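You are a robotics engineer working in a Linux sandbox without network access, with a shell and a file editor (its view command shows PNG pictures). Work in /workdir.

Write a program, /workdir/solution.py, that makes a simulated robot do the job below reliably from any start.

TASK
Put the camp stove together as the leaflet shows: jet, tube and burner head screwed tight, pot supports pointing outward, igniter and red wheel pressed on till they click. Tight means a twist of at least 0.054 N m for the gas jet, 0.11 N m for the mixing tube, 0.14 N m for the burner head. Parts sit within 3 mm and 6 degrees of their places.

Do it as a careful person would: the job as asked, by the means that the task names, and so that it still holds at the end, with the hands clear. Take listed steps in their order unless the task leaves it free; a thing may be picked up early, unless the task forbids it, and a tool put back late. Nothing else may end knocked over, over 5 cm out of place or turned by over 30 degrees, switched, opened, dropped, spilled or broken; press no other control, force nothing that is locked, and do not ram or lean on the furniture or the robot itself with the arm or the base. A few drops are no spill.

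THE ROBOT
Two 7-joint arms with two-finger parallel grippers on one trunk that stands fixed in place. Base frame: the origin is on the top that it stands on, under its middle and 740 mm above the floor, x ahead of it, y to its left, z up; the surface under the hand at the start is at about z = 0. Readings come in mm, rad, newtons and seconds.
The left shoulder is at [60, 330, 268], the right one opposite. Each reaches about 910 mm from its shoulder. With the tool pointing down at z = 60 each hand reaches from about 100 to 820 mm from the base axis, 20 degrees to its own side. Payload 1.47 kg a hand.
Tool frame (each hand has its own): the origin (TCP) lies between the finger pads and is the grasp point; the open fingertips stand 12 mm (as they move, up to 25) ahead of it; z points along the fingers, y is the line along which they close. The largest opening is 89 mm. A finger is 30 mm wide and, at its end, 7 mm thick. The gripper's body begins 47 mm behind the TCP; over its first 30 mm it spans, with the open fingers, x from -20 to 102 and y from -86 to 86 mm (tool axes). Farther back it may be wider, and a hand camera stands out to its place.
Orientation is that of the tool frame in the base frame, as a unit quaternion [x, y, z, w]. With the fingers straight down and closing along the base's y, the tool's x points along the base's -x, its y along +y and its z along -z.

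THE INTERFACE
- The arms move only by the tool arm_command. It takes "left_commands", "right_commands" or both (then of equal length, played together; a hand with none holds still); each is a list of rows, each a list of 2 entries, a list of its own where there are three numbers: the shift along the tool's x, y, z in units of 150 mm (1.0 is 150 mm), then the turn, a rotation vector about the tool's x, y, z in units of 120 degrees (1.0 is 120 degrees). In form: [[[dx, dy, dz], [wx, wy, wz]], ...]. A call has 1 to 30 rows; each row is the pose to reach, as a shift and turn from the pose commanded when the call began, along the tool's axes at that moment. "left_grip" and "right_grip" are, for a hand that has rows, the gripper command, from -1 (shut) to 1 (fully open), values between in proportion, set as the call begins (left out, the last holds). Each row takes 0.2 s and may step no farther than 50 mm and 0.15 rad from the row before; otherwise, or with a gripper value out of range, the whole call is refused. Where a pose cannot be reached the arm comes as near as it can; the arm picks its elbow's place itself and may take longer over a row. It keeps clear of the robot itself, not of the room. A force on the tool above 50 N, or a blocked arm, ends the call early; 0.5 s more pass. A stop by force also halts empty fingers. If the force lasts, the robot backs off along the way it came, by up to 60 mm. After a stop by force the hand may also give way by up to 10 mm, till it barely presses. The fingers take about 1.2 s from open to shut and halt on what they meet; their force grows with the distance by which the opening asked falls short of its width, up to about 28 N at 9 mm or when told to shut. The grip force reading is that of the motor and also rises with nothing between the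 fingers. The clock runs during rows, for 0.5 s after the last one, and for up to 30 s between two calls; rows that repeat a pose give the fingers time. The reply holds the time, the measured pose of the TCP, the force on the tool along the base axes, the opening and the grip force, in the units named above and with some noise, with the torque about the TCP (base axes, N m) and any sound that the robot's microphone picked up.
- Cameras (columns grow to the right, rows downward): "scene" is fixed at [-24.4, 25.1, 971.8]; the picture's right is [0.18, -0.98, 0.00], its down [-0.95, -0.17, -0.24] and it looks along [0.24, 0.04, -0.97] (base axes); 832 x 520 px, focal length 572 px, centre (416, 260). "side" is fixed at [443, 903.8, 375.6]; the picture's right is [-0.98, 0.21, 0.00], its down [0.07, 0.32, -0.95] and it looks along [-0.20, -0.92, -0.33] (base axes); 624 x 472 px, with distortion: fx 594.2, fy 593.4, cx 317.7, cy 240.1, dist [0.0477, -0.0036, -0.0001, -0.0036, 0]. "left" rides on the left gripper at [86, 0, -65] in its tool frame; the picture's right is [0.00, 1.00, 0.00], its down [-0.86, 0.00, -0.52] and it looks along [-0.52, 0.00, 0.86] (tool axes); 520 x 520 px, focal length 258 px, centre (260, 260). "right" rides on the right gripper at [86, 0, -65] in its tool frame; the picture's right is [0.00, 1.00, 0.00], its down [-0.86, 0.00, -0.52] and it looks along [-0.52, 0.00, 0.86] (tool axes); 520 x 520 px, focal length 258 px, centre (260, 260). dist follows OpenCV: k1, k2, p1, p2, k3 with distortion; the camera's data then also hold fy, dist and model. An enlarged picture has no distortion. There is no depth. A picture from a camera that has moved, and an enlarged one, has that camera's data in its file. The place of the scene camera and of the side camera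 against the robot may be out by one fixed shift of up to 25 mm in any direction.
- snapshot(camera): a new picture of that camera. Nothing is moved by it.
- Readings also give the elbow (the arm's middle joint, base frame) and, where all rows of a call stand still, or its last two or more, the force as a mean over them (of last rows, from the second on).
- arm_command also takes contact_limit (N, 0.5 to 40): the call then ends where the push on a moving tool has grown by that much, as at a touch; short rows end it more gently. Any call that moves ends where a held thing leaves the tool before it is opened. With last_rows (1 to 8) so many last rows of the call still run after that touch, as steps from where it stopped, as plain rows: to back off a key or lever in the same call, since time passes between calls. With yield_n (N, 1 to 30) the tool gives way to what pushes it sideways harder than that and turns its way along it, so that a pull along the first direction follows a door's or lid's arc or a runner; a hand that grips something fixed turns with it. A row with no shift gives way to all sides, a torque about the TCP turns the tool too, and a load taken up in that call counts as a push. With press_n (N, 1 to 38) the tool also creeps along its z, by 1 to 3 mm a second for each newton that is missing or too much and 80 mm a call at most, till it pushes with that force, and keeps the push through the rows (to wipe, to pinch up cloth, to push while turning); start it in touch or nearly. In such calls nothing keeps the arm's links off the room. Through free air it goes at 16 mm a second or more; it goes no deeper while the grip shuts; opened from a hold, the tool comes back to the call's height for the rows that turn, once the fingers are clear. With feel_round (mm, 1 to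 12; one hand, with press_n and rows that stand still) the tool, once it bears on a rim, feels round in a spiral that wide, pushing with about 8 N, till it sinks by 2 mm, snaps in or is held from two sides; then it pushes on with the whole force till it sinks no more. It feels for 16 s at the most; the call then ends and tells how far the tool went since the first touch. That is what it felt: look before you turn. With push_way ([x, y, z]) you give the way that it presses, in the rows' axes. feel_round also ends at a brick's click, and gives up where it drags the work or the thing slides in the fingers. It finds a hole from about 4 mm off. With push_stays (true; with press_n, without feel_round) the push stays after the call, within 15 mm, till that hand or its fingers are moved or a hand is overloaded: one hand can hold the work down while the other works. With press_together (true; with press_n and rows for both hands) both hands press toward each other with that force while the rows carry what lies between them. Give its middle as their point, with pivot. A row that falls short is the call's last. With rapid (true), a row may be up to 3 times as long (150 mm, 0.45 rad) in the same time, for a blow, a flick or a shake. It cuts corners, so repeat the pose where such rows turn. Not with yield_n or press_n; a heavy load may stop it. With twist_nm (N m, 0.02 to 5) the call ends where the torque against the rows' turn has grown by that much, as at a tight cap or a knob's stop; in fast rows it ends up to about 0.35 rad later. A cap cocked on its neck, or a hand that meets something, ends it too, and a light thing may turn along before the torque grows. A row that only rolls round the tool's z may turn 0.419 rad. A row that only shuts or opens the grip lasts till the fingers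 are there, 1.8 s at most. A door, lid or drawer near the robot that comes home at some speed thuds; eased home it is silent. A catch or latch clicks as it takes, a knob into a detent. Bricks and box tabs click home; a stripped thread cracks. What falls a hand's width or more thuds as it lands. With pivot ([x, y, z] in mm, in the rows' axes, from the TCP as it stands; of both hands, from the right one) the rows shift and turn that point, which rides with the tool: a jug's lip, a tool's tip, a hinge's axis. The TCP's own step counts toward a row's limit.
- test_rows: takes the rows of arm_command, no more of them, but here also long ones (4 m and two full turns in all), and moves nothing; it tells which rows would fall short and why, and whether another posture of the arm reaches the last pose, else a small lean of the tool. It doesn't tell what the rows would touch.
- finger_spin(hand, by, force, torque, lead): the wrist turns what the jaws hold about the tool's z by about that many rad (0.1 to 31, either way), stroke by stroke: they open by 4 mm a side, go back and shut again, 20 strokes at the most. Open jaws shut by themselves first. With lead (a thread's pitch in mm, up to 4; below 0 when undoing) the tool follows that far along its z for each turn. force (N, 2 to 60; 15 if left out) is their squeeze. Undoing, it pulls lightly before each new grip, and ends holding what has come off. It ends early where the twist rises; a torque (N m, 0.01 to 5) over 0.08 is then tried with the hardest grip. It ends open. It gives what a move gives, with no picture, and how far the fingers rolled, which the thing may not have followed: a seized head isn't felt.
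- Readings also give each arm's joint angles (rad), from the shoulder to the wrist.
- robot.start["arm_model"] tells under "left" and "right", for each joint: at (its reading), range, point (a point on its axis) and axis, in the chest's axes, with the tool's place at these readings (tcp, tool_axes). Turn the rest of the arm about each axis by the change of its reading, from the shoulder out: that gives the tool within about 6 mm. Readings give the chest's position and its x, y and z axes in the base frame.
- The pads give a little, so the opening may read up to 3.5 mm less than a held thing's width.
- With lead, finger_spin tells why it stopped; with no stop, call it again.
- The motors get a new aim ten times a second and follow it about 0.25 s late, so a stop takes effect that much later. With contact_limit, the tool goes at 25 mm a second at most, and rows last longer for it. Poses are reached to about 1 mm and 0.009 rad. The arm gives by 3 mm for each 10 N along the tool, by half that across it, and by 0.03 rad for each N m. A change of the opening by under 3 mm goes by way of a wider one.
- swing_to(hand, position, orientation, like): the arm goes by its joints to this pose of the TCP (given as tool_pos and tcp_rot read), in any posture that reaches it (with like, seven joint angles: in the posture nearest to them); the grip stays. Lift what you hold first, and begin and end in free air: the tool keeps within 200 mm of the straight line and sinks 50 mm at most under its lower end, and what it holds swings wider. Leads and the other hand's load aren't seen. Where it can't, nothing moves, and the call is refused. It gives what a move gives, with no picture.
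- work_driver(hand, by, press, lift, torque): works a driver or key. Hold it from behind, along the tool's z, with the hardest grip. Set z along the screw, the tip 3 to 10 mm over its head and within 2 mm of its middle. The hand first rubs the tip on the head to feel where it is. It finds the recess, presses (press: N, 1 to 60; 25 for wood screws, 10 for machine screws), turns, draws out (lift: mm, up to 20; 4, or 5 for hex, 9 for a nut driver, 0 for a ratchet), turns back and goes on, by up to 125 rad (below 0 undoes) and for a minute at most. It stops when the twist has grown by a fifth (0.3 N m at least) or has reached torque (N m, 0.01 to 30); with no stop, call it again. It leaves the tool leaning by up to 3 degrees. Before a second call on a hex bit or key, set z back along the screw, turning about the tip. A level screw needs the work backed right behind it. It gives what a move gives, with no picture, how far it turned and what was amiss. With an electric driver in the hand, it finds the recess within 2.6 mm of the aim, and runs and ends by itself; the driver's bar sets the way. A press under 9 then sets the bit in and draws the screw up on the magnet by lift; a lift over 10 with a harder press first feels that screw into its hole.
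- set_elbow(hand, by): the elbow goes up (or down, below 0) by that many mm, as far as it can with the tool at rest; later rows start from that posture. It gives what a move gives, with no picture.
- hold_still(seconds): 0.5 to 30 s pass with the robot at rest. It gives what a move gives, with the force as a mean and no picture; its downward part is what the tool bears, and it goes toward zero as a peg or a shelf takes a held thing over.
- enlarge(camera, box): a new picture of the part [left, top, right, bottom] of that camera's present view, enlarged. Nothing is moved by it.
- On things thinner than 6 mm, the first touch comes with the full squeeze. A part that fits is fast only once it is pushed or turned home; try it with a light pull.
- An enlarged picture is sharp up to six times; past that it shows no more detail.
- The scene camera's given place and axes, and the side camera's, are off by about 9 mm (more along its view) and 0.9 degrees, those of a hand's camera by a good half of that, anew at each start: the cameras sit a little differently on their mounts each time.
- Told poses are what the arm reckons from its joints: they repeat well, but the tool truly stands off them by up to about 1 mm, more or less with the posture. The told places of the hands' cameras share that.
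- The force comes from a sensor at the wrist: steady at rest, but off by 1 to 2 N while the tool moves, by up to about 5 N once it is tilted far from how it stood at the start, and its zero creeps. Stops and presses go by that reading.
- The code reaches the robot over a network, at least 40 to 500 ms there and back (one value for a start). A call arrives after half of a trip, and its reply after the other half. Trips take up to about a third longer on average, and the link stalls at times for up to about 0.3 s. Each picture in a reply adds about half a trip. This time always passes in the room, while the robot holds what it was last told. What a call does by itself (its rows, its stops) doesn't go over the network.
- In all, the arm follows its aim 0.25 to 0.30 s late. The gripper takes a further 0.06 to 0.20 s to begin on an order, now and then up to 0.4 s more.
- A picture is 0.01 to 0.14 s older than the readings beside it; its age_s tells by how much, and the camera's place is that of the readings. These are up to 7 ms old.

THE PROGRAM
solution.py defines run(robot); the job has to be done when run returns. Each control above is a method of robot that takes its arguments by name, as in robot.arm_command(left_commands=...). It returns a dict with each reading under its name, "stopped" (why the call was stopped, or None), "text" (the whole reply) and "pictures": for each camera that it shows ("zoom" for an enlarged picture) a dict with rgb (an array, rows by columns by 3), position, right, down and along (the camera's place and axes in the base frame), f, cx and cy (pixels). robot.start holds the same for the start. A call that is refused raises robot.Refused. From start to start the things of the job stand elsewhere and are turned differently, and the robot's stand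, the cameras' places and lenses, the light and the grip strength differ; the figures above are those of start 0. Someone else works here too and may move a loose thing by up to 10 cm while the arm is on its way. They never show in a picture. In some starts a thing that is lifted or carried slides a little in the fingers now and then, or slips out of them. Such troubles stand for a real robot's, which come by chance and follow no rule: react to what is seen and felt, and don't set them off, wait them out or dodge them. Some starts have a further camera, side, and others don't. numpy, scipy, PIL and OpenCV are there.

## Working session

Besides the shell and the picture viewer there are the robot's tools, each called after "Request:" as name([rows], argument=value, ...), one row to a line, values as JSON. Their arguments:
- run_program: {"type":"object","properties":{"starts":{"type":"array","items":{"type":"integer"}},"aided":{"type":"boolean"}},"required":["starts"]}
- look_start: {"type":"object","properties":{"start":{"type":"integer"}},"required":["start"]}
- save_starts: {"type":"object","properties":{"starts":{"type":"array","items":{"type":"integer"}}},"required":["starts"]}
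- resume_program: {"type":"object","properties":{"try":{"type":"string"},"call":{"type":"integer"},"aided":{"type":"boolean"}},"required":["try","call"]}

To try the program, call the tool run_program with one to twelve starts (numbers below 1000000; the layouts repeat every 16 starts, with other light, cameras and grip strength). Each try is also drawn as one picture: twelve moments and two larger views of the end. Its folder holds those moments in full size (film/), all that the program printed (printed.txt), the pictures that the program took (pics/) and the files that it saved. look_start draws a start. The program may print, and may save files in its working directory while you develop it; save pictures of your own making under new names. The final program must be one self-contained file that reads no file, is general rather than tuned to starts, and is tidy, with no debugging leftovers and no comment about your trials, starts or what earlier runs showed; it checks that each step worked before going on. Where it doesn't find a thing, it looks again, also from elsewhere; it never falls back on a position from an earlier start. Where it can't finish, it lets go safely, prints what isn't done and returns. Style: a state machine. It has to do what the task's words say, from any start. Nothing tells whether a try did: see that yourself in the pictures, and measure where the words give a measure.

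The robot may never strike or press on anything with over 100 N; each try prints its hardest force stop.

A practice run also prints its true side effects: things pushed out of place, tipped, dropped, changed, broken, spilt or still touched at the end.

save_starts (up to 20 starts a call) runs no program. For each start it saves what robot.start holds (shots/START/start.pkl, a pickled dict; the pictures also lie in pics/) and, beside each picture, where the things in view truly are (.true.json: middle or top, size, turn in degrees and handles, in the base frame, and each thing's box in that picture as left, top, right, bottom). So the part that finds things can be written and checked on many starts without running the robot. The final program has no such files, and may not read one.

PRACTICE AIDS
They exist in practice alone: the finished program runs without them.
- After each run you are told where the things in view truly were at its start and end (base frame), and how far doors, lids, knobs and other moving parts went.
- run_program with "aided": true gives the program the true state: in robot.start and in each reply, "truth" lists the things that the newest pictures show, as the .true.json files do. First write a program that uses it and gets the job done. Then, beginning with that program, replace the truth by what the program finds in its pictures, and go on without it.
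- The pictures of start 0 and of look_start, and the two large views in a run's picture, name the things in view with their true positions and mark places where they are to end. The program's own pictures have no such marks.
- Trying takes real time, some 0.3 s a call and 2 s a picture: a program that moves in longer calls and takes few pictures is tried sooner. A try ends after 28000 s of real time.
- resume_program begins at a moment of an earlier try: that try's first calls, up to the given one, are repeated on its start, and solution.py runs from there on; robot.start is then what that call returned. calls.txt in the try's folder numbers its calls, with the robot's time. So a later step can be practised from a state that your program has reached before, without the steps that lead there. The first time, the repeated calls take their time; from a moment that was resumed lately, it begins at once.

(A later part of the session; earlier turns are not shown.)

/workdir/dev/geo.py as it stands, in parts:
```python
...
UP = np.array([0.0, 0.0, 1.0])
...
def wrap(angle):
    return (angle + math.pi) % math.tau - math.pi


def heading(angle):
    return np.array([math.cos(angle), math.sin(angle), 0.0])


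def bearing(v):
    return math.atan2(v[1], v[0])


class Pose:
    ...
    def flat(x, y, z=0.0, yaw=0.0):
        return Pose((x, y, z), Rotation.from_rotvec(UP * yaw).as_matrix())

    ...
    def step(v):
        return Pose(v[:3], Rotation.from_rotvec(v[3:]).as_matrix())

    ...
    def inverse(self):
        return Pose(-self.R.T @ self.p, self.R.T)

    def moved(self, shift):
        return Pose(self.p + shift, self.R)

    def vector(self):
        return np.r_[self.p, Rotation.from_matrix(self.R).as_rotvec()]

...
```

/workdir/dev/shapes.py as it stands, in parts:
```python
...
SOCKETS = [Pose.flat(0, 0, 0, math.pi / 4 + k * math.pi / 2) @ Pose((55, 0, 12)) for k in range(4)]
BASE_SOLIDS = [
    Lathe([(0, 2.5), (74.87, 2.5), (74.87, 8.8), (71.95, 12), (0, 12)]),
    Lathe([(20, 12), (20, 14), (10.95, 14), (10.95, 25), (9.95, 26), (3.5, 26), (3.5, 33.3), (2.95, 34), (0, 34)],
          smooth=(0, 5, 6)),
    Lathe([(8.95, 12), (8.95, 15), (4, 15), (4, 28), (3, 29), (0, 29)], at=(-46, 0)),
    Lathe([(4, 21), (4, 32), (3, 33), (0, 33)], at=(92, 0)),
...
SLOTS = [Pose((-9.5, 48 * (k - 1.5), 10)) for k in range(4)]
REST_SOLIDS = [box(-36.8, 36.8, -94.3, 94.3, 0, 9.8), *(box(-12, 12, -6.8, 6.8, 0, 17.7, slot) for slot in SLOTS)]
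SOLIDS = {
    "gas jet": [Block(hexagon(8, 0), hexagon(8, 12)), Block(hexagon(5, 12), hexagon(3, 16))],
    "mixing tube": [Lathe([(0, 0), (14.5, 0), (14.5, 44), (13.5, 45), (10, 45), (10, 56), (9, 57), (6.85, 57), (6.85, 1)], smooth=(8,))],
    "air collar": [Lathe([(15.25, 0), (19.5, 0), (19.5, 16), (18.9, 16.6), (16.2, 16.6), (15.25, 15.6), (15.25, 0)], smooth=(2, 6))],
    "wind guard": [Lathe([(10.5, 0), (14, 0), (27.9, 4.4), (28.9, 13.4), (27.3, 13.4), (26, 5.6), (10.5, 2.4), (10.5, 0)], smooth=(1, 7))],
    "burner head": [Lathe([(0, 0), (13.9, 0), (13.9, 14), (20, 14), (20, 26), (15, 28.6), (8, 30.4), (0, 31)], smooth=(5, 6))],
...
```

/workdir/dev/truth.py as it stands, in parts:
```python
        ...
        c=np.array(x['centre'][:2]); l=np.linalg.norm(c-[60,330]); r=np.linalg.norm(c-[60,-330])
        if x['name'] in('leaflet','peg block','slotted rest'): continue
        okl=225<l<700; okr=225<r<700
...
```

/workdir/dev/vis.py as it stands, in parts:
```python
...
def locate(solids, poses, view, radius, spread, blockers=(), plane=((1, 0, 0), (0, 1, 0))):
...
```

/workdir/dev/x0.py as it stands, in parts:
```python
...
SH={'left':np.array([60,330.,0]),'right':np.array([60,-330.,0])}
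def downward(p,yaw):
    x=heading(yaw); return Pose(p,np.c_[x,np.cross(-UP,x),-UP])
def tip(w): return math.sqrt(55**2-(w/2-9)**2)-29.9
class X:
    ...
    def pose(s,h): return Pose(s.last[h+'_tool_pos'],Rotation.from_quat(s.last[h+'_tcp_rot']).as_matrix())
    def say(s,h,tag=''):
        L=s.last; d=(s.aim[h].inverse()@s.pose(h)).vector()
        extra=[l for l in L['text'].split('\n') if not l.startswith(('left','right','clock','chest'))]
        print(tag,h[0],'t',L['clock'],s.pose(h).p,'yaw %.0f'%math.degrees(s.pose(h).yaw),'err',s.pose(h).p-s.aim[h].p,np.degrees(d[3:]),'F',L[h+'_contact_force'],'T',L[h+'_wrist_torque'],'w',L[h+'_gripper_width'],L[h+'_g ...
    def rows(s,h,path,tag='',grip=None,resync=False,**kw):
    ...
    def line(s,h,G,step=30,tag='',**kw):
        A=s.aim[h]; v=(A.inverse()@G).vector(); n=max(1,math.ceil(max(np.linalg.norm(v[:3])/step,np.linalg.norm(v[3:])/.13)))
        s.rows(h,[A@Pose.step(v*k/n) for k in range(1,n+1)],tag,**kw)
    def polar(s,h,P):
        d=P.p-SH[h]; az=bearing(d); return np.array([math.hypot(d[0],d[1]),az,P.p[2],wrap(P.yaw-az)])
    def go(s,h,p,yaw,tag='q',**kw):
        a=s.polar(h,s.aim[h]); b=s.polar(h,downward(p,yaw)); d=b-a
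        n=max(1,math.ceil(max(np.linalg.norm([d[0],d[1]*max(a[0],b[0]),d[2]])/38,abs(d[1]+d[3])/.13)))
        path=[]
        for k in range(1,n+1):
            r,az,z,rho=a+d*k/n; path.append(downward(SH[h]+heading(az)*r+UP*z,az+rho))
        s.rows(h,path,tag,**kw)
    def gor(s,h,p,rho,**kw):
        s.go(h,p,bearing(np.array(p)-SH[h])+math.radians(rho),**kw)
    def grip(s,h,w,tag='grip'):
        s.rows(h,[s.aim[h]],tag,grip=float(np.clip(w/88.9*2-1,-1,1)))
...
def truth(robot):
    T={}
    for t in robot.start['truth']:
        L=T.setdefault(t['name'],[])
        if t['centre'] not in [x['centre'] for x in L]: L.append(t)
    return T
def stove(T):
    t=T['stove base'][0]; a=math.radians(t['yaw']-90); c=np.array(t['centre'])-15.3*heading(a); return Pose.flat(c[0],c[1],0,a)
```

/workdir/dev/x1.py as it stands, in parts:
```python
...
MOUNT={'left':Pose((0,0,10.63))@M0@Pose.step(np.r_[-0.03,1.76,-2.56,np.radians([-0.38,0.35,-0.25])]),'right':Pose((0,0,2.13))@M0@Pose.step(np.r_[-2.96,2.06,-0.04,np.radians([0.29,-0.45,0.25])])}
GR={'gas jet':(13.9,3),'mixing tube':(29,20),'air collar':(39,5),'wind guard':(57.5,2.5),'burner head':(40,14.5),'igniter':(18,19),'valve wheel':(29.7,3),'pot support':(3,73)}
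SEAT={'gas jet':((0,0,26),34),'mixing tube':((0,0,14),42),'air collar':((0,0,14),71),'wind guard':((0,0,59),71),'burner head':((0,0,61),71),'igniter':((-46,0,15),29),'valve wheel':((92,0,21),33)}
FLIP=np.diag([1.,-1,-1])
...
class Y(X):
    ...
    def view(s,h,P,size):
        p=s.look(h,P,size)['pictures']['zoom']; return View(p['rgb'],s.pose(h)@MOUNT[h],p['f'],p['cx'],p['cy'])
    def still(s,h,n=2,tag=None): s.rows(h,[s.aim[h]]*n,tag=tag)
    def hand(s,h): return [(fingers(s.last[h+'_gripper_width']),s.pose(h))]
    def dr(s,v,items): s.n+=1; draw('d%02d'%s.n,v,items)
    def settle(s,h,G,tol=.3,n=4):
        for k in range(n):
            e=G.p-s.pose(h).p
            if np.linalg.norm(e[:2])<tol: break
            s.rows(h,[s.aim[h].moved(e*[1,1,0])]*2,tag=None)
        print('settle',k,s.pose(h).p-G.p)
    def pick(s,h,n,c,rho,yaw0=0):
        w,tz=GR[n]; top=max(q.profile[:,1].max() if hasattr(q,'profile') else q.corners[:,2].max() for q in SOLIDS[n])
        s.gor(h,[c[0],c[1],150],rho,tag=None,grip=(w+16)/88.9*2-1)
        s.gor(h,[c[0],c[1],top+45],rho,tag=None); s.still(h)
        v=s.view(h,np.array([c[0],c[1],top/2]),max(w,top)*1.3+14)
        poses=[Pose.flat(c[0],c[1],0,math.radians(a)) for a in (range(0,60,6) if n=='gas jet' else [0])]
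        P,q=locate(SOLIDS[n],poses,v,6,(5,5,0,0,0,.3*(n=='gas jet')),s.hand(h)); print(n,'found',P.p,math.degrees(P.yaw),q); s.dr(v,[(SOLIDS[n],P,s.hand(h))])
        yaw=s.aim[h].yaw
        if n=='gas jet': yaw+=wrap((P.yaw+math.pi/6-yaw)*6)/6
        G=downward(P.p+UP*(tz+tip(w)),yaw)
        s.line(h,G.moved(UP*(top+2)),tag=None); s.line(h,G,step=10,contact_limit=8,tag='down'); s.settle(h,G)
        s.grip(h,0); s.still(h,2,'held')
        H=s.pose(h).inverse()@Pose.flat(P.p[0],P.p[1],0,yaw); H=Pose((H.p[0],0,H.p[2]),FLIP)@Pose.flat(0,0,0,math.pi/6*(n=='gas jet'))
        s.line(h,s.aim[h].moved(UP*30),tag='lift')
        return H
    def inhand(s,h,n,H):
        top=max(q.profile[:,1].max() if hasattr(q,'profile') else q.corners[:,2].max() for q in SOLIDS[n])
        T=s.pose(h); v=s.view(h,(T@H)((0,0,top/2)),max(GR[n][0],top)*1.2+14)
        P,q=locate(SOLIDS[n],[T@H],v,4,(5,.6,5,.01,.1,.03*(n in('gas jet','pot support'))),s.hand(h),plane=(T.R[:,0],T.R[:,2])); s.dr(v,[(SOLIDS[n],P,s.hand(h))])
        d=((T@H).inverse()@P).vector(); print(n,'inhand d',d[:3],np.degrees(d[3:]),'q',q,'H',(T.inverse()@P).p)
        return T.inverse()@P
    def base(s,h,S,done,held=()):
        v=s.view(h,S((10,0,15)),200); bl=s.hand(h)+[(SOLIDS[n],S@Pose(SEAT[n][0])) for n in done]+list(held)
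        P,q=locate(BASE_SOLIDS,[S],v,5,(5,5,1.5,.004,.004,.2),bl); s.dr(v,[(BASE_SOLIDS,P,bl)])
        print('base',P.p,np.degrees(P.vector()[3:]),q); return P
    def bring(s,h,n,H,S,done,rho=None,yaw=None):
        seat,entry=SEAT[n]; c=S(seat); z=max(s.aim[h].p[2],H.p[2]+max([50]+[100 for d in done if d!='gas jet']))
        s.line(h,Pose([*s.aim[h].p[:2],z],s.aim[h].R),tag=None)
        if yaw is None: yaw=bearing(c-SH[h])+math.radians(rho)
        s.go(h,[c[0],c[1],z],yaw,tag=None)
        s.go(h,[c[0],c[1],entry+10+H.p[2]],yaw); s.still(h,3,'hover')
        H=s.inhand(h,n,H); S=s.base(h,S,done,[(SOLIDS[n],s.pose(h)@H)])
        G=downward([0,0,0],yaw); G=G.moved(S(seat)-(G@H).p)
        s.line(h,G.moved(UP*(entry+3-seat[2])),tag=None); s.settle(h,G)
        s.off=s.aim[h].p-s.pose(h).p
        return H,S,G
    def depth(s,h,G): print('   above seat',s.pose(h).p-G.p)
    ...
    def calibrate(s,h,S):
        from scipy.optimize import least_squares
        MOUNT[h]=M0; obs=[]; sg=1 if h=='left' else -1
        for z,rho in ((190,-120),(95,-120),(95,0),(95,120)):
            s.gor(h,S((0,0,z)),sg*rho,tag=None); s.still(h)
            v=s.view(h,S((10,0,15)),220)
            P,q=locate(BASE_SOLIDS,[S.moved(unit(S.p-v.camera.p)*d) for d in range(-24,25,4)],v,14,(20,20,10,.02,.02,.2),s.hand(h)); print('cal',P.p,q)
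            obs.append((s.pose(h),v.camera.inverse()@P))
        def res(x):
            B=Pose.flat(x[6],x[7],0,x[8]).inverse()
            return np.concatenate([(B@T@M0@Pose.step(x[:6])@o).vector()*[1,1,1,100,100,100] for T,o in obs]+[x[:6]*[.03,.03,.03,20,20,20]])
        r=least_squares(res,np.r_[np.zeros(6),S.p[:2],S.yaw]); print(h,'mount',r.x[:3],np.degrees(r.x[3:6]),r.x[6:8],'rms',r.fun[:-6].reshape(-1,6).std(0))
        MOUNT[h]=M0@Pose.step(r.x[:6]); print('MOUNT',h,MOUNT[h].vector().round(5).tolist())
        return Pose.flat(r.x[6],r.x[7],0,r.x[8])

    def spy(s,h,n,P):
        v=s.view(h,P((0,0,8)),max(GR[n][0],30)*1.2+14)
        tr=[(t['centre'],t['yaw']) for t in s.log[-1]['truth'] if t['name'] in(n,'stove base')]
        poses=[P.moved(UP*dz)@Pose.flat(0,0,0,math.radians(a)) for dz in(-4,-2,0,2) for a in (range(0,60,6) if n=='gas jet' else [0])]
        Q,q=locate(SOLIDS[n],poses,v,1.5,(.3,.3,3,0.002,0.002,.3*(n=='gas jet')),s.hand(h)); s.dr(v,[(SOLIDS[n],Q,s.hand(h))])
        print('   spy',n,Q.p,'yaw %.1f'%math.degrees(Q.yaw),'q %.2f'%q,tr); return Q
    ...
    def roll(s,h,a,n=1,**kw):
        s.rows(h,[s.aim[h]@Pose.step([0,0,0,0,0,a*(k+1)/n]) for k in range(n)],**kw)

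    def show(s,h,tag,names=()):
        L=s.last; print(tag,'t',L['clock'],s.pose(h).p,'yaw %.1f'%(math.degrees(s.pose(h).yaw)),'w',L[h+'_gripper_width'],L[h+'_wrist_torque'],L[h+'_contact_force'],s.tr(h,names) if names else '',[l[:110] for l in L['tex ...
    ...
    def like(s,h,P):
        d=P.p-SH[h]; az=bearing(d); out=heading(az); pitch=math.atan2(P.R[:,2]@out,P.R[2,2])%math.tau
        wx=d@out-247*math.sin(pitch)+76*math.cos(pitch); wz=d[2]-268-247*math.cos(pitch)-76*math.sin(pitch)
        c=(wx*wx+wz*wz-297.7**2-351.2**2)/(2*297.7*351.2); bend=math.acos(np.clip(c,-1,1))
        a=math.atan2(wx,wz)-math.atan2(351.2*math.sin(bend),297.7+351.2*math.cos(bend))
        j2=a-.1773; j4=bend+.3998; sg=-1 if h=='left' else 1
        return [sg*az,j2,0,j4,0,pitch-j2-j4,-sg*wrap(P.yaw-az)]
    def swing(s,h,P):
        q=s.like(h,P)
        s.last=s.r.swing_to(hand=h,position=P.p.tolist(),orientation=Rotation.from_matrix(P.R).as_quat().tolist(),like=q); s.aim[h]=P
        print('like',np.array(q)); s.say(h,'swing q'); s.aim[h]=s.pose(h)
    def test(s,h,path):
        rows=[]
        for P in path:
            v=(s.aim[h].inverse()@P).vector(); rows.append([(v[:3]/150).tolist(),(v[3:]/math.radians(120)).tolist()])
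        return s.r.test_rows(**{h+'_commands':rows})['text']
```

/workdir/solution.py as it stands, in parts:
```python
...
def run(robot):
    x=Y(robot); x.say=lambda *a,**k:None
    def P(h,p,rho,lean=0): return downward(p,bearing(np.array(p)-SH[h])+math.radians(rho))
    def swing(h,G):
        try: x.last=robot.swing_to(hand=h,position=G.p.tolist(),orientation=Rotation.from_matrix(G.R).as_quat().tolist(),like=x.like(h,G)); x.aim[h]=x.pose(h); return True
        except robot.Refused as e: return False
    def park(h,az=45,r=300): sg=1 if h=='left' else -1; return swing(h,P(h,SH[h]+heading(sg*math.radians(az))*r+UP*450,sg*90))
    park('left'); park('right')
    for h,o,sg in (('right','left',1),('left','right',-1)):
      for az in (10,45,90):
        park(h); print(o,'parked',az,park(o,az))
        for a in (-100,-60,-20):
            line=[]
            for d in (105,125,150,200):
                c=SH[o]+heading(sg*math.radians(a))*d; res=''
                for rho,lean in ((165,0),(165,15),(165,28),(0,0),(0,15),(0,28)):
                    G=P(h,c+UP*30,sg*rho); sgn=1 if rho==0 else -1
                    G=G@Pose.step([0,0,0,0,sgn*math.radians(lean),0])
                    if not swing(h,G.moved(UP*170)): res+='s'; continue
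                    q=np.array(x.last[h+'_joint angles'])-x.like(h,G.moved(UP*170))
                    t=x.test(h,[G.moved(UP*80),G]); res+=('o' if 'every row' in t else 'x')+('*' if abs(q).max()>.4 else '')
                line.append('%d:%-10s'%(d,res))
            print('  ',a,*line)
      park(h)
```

View /tmp/m.jpg

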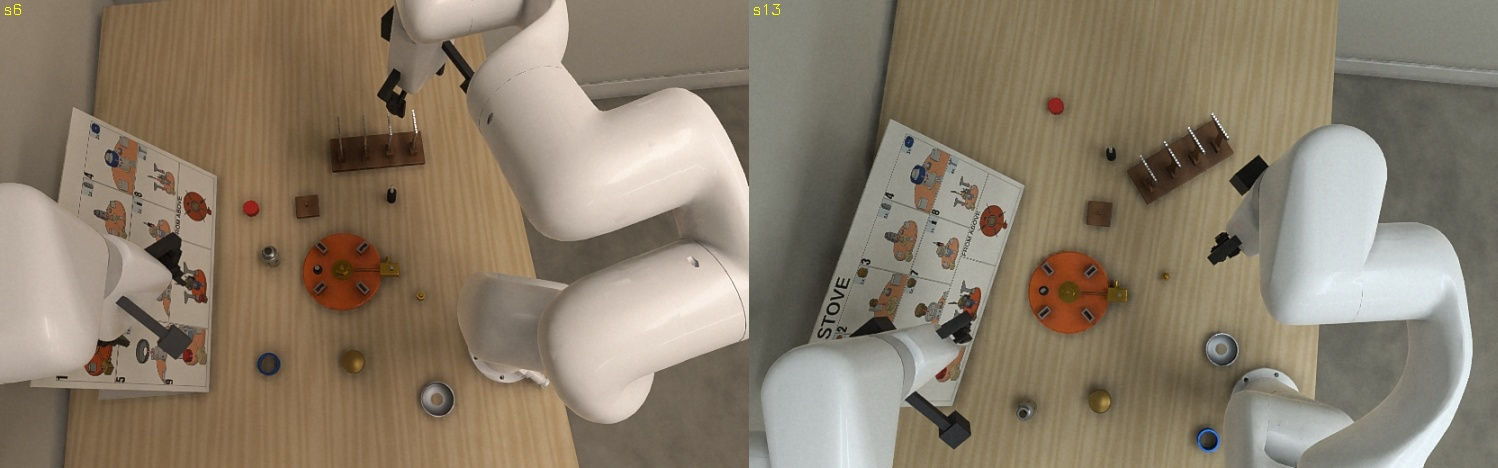

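```bash
cd /workdir && python3 - <<'E'
s=open('dev/x1.py').read()
s=s.replace("s.gor(h,[c[0],c[1],150],rho,tag=None,grip=(w+16)/88.9*2-1)\n        s.gor(h,[c[0],c[1],top+45],rho,tag=None); s.still(h)",
 "s.fly(h,s.P(h,[c[0],c[1],top+45],rho),grip=(w+16)/88.9*2-1); s.still(h)")
s=s.replace("""        s.line(h,Pose([*s.aim[h].p[:2],z],s.aim[h].R),tag=None)
        if yaw is None: yaw=bearing(c-SH[h])+math.radians(rho)
        s.go(h,[c[0],c[1],z],yaw,tag=None)
        s.go(h,[c[0],c[1],entry+10+H.p[2]],yaw); s.still(h,3,'hover')
""","""        if yaw is None: yaw=bearing(c-SH[h])+math.radians(rho)
        s.fly(h,downward([c[0],c[1],entry+10+H.p[2]],yaw)); s.still(h,2)
""")
s=s.replace("""for z,rho in ((190,-120),(95,-120),(95,0),(95,120)):
            s.gor(h,S((0,0,z)),sg*rho,tag=None); s.still(h)""","""for k,(z,rho) in enumerate(((130,-110),(130,0),(130,110))):
            G=s.P(h,S((0,0,z)),sg*rho)
            if k==0: s.fly(h,G)
            else: s.roll(h,-sg*math.radians(110),5,tag=None)
            s.still(h)""")
s=s.replace("for k in range(n):\n            e=G.p","for k in range(2):\n            e=G.p").replace("tol=.3","tol=.5")
s+='''
    def P(s,h,p,rho): return downward(p,bearing(np.array(p)-SH[h])+math.radians(rho))
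    def sw(s,h,G):
        s.last=s.r.swing_to(hand=h,position=G.p.tolist(),orientation=Rotation.from_matrix(G.R).as_quat().tolist(),like=s.like(h,G)); s.aim[h]=G
    def fly(s,h,G,z=200,**kw):
        if s.aim[h].p[2]<z-1: s.line(h,Pose([*s.aim[h].p[:2],z],s.aim[h].R),step=45,tag=None)
        s.sw(h,Pose([*G.p[:2],max(z,G.p[2])],G.R))
        if G.p[2]<z or kw: s.line(h,G,step=45,tag=None,**kw)
    def park(s,h):
        sg=1 if h=='left' else -1
        az=bearing(np.array(s.r.start[h+'_tool_pos'])-SH[h])+sg*math.radians(25)
        s.fly(h,s.P(h,SH[h]+heading(az)*240+UP*480,-sg*90))
    def screw(s,h,n,target,test=()):
        names=(n,'stove base'); w,tz=GR[n]; z0=s.aim[h].p[2]
        for k in range(3):
            s.roll(h,math.radians(300),13,tag=None,press_n=3,twist_nm=.09,resync=True); s.show(h,'run %d'%k,names)
            s.grip(h,w+8,tag=None); s.aim[h]=s.pose(h)
            s.line(h,Pose([*s.aim[h].p[:2],z0-1.25*(k+1)],s.aim[h].R),tag=None)
            s.roll(h,-math.radians(300),13,tag=None)
            s.grip(h,0,tag=None)
        s.roll(h,math.radians(130),12,tag=None,press_n=3,twist_nm=.09,resync=True); s.show(h,'run',names)
        for tw in (.06,.09,.12,.15,target,target,*test):
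            t0=s.last[h+'_wrist_torque'][2]
            s.roll(h,.9 if tw<.1 else .45,15,tag=None,press_n=14,twist_nm=max(.02,tw-t0),resync=True); s.show(h,'tighten %.2f from %.2f'%(tw,t0),names)
        s.grip(h,w+10,tag=None); s.line(h,s.aim[h].moved(UP*40),tag=None)
'''
open('dev/x1.py','w').write(s)
E
cat > /tmp/run.py <<'E'
def run(robot):
    import traceback
    x=Y(robot)
    try: body(robot,x)
    except Exception: traceback.print_exc(file=__import__('sys').stdout)
def body(robot,x):
    cams={0:-24.4,1:-10.9,2:64.4,3:-27.7,4:-99.3,5:7.5,6:158,7:-62.4,8:-130.3,9:-56.9,10:4,11:25.4,12:95.3,13:349.5,14:134.5,15:-40.7}
    st=min(cams,key=lambda k:abs(cams[k]-robot.start['pictures']['scene']['position'][0])); print('start',st)
    x.park('left'); x.park('right'); x.say('left','q'); x.say('right','q')
    r=robot.snapshot(camera='scene'); T=truth(robot)
    for t in r['truth']:
        if t['centre'] not in [u['centre'] for u in T.setdefault(t['name'],[])]: T[t['name']].append(t)
    for j in range(2):
        for i in range(2): robot.enlarge(camera='scene',box=[416*i,260*j,416*(i+1),260*(j+1)])
    S=stove(T)
    def put(n,h,rho,rho2,done,S,**kw):
        print('=====',n)
        H=x.pick(h,n,T[n][0]['centre'],rho)
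        H,S,G=x.bring(h,n,H,S,done,rho=rho2,**kw)
        x.line(h,G.moved(x.off*[1,1,0]-UP*2),step=2,contact_limit=4,tag=None); x.show(h,'touch',(n,'stove base')); x.depth(h,G)
        return H,S,G
    def leave(n,h): x.grip(h,GR[n][0]+8,tag=None); x.line(h,x.aim[h].moved(UP*50),tag=None); x.still(h); x.show(h,'left',(n,'stove base')); x.view(h,x.pose(h)((0,0,70)),130)
    if st in (1,5,9):
        for h,sg in (('left',1),('right',-1)):
            for az,rho in ((-45,0),(5,0)):
                x.fly(h,x.P(h,SH[h]+heading(sg*math.radians(az))*370+UP*330,rho),grip=1); x.still(h,1); robot.snapshot(camera=h); robot.enlarge(camera=h,box=[110,0,410,300])
            x.park(h)
    if st==6:
        h='left'
        for rho in (0,160,90):
          for r in (220,190,160,135,115,100):
            res=''
            for lean in ((0,12,24,36) if rho!=90 else (0,)):
                if (lean==0 and r<190) or (lean==12 and r<135): res+='-'; continue
                c=SH[h]+heading(math.radians(-45))*r
                G=x.P(h,c,rho)@Pose.step([0,0,0,0,(-1 if rho==0 else 1)*math.radians(lean),0])@Pose((0,0,-28))
                try: x.sw(h,G@Pose((0,0,-50)))
                except robot.Refused: res+='s'; continue
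                q=np.array(x.last[h+'_joint angles'])-x.like(h,G@Pose((0,0,-50)))
                t=x.test(h,[G]); res+=('o' if 'every row' in t else 'x')+('*' if abs(q).max()>.4 else '')
                if res[-1]=='o': break
                print('      ',lean,x.last[h+'_joint angles'],t[34:130])
            print(rho,r,res)
            if 'o' not in res: break
    if st==2:
        h='right'; S=x.calibrate(h,S)
        for n,rho in (('igniter',0),('valve wheel',0)):
            yaw=S.yaw if abs(wrap(S.yaw-bearing(S.p-SH[h])))<2 else S.yaw+math.pi
            H,S,G=put(n,h,rho,0,[],S,yaw=yaw)
            for f in (4,7,10,14,18,24,30):
                x.rows(h,[x.aim[h]]*4,tag=None,press_n=f,resync=True); x.show(h,'press %d'%f,(n,)); x.depth(h,G)
                if 'click' in x.last['text']: print({k:v for k,v in x.last.items() if not k.startswith(('left','right','chest','text'))}); break
            x.inhand(h,n,H)
            x.line(h,x.aim[h].moved(UP*3),step=.5,contact_limit=3,tag=None); x.show(h,'pull',(n,'stove base'))
            leave(n,h)
    if st==15:
        h='right'; S=x.calibrate(h,S); n='pot support'; t=T['slotted rest'][0]; R=Pose.flat(t['centre'][0],t['centre'][1],0,math.radians(t['yaw']))
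        SUP=SOLIDS[n]; grip=Pose((5,0,73+tip(3)),FLIP); full=[0,1,2,3]; placed=[]
        for k in (0,2):
            P=R@SLOTS[k]@Pose.step([0,0,0,0,math.radians(1.9),0])
            gs=[grip,grip@Pose.step([0,0,0,0,0,math.pi])]; g=min(gs,key=lambda g:abs(x.polar(h,P@g)[3]))
            x.fly(h,(P@g).moved(UP*40),grip=24/88.9*2-1); x.still(h)
            others=[(SUP,R@SLOTS[j]) for j in full if j!=k]
            v=x.view(h,R((0,0,20)),230); R,q=locate(REST_SOLIDS,[R],v,5,(5,5,0,0,0,.1),x.hand(h)+others+[(SUP,P)]); print('rest',R.p,math.degrees(R.yaw),q); x.dr(v,[(REST_SOLIDS,R,x.hand(h))])
            P0=R@SLOTS[k]; P=P0@Pose.step([0,0,0,0,math.radians(1.9),0])
            v=x.view(h,P((8,0,60)),100); P,q=locate(SUP,[P],v,4,(1,1,.5,.03,.03,.05),x.hand(h)+[(REST_SOLIDS,R)]); d=(P0.inverse()@P).vector(); print('support',d[:3],np.degrees(d[3:]),q); x.dr(v,[(SUP,P,x.hand(h))])
            G=P@g; x.line(h,G,step=10,contact_limit=8,tag=None); x.settle(h,G); x.grip(h,0,tag=None); x.show(h,'held')
            H=x.pose(h).inverse()@P; x.line(h,x.aim[h].moved(UP*30),step=6,tag=None); x.still(h); x.show(h,'lifted'); full.remove(k)
            H=x.inhand(h,n,H)
            j=min([j for j in range(4) if j not in placed],key=lambda j:abs(x.polar(h,S@SOCKETS[j]@H.inverse())[3]))
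            x.fly(h,(S@SOCKETS[j]@H.inverse()).moved(UP*30),z=250); x.still(h)
            H=x.inhand(h,n,H); S=x.base(h,S,[],[(SUP,x.pose(h)@H)]+[(SUP,S@SOCKETS[i]) for i in placed])
            G=S@SOCKETS[j]@H.inverse(); x.line(h,G.moved(UP*23),tag=None); x.settle(h,G); off=(x.aim[h].p-x.pose(h).p)*[1,1,0]
            x.line(h,G.moved(off-UP*2),step=2,contact_limit=4,tag=None); x.show(h,'touch',(n,'stove base')); x.depth(h,G)
            x.rows(h,[x.aim[h]]*4,tag=None,press_n=8,resync=True); x.show(h,'press',(n,)); x.depth(h,G)
            x.inhand(h,n,H); leave(n,h); placed.append(j)
            P=S@SOCKETS[j]; v=x.view(h,P((8,0,60)),100); Q,q=locate(SUP,[P],v,3,(1,1,2,.03,.03,.05),x.hand(h)+[(BASE_SOLIDS,S)]); d=(P.inverse()@Q).vector(); print('seated',d[:3],np.degrees(d[3:]),q); x.dr(v,[(SUP,Q,x.hand(h))])
    if st==7:
        h='left'; S=x.calibrate(h,S); done=[]
        for n,rho,target in (('mixing tube',0,.19),('air collar',-100,0),('wind guard',0,0),('burner head',0,.24)):
            H,S,G=put(n,h,rho,150 if target else 30,done,S)
            if target: x.screw(h,n,target,(.3,.4,.55,.7) if n=='burner head' else ())
            leave(n,h); done.append(n)
    if st==14:
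        h='left'; S=x.calibrate(h,S); n='mixing tube'
        H,S,G=put(n,h,0,150,[],S); x.screw(h,n,.19,(.25,.3,.4,.55,.7)); leave(n,h)
E
cat dev/geo.py dev/vis.py dev/shapes.py dev/x0.py dev/x1.py /tmp/run.py > solution.py; python3 -c "import solution"
```

```text
(no output)
```

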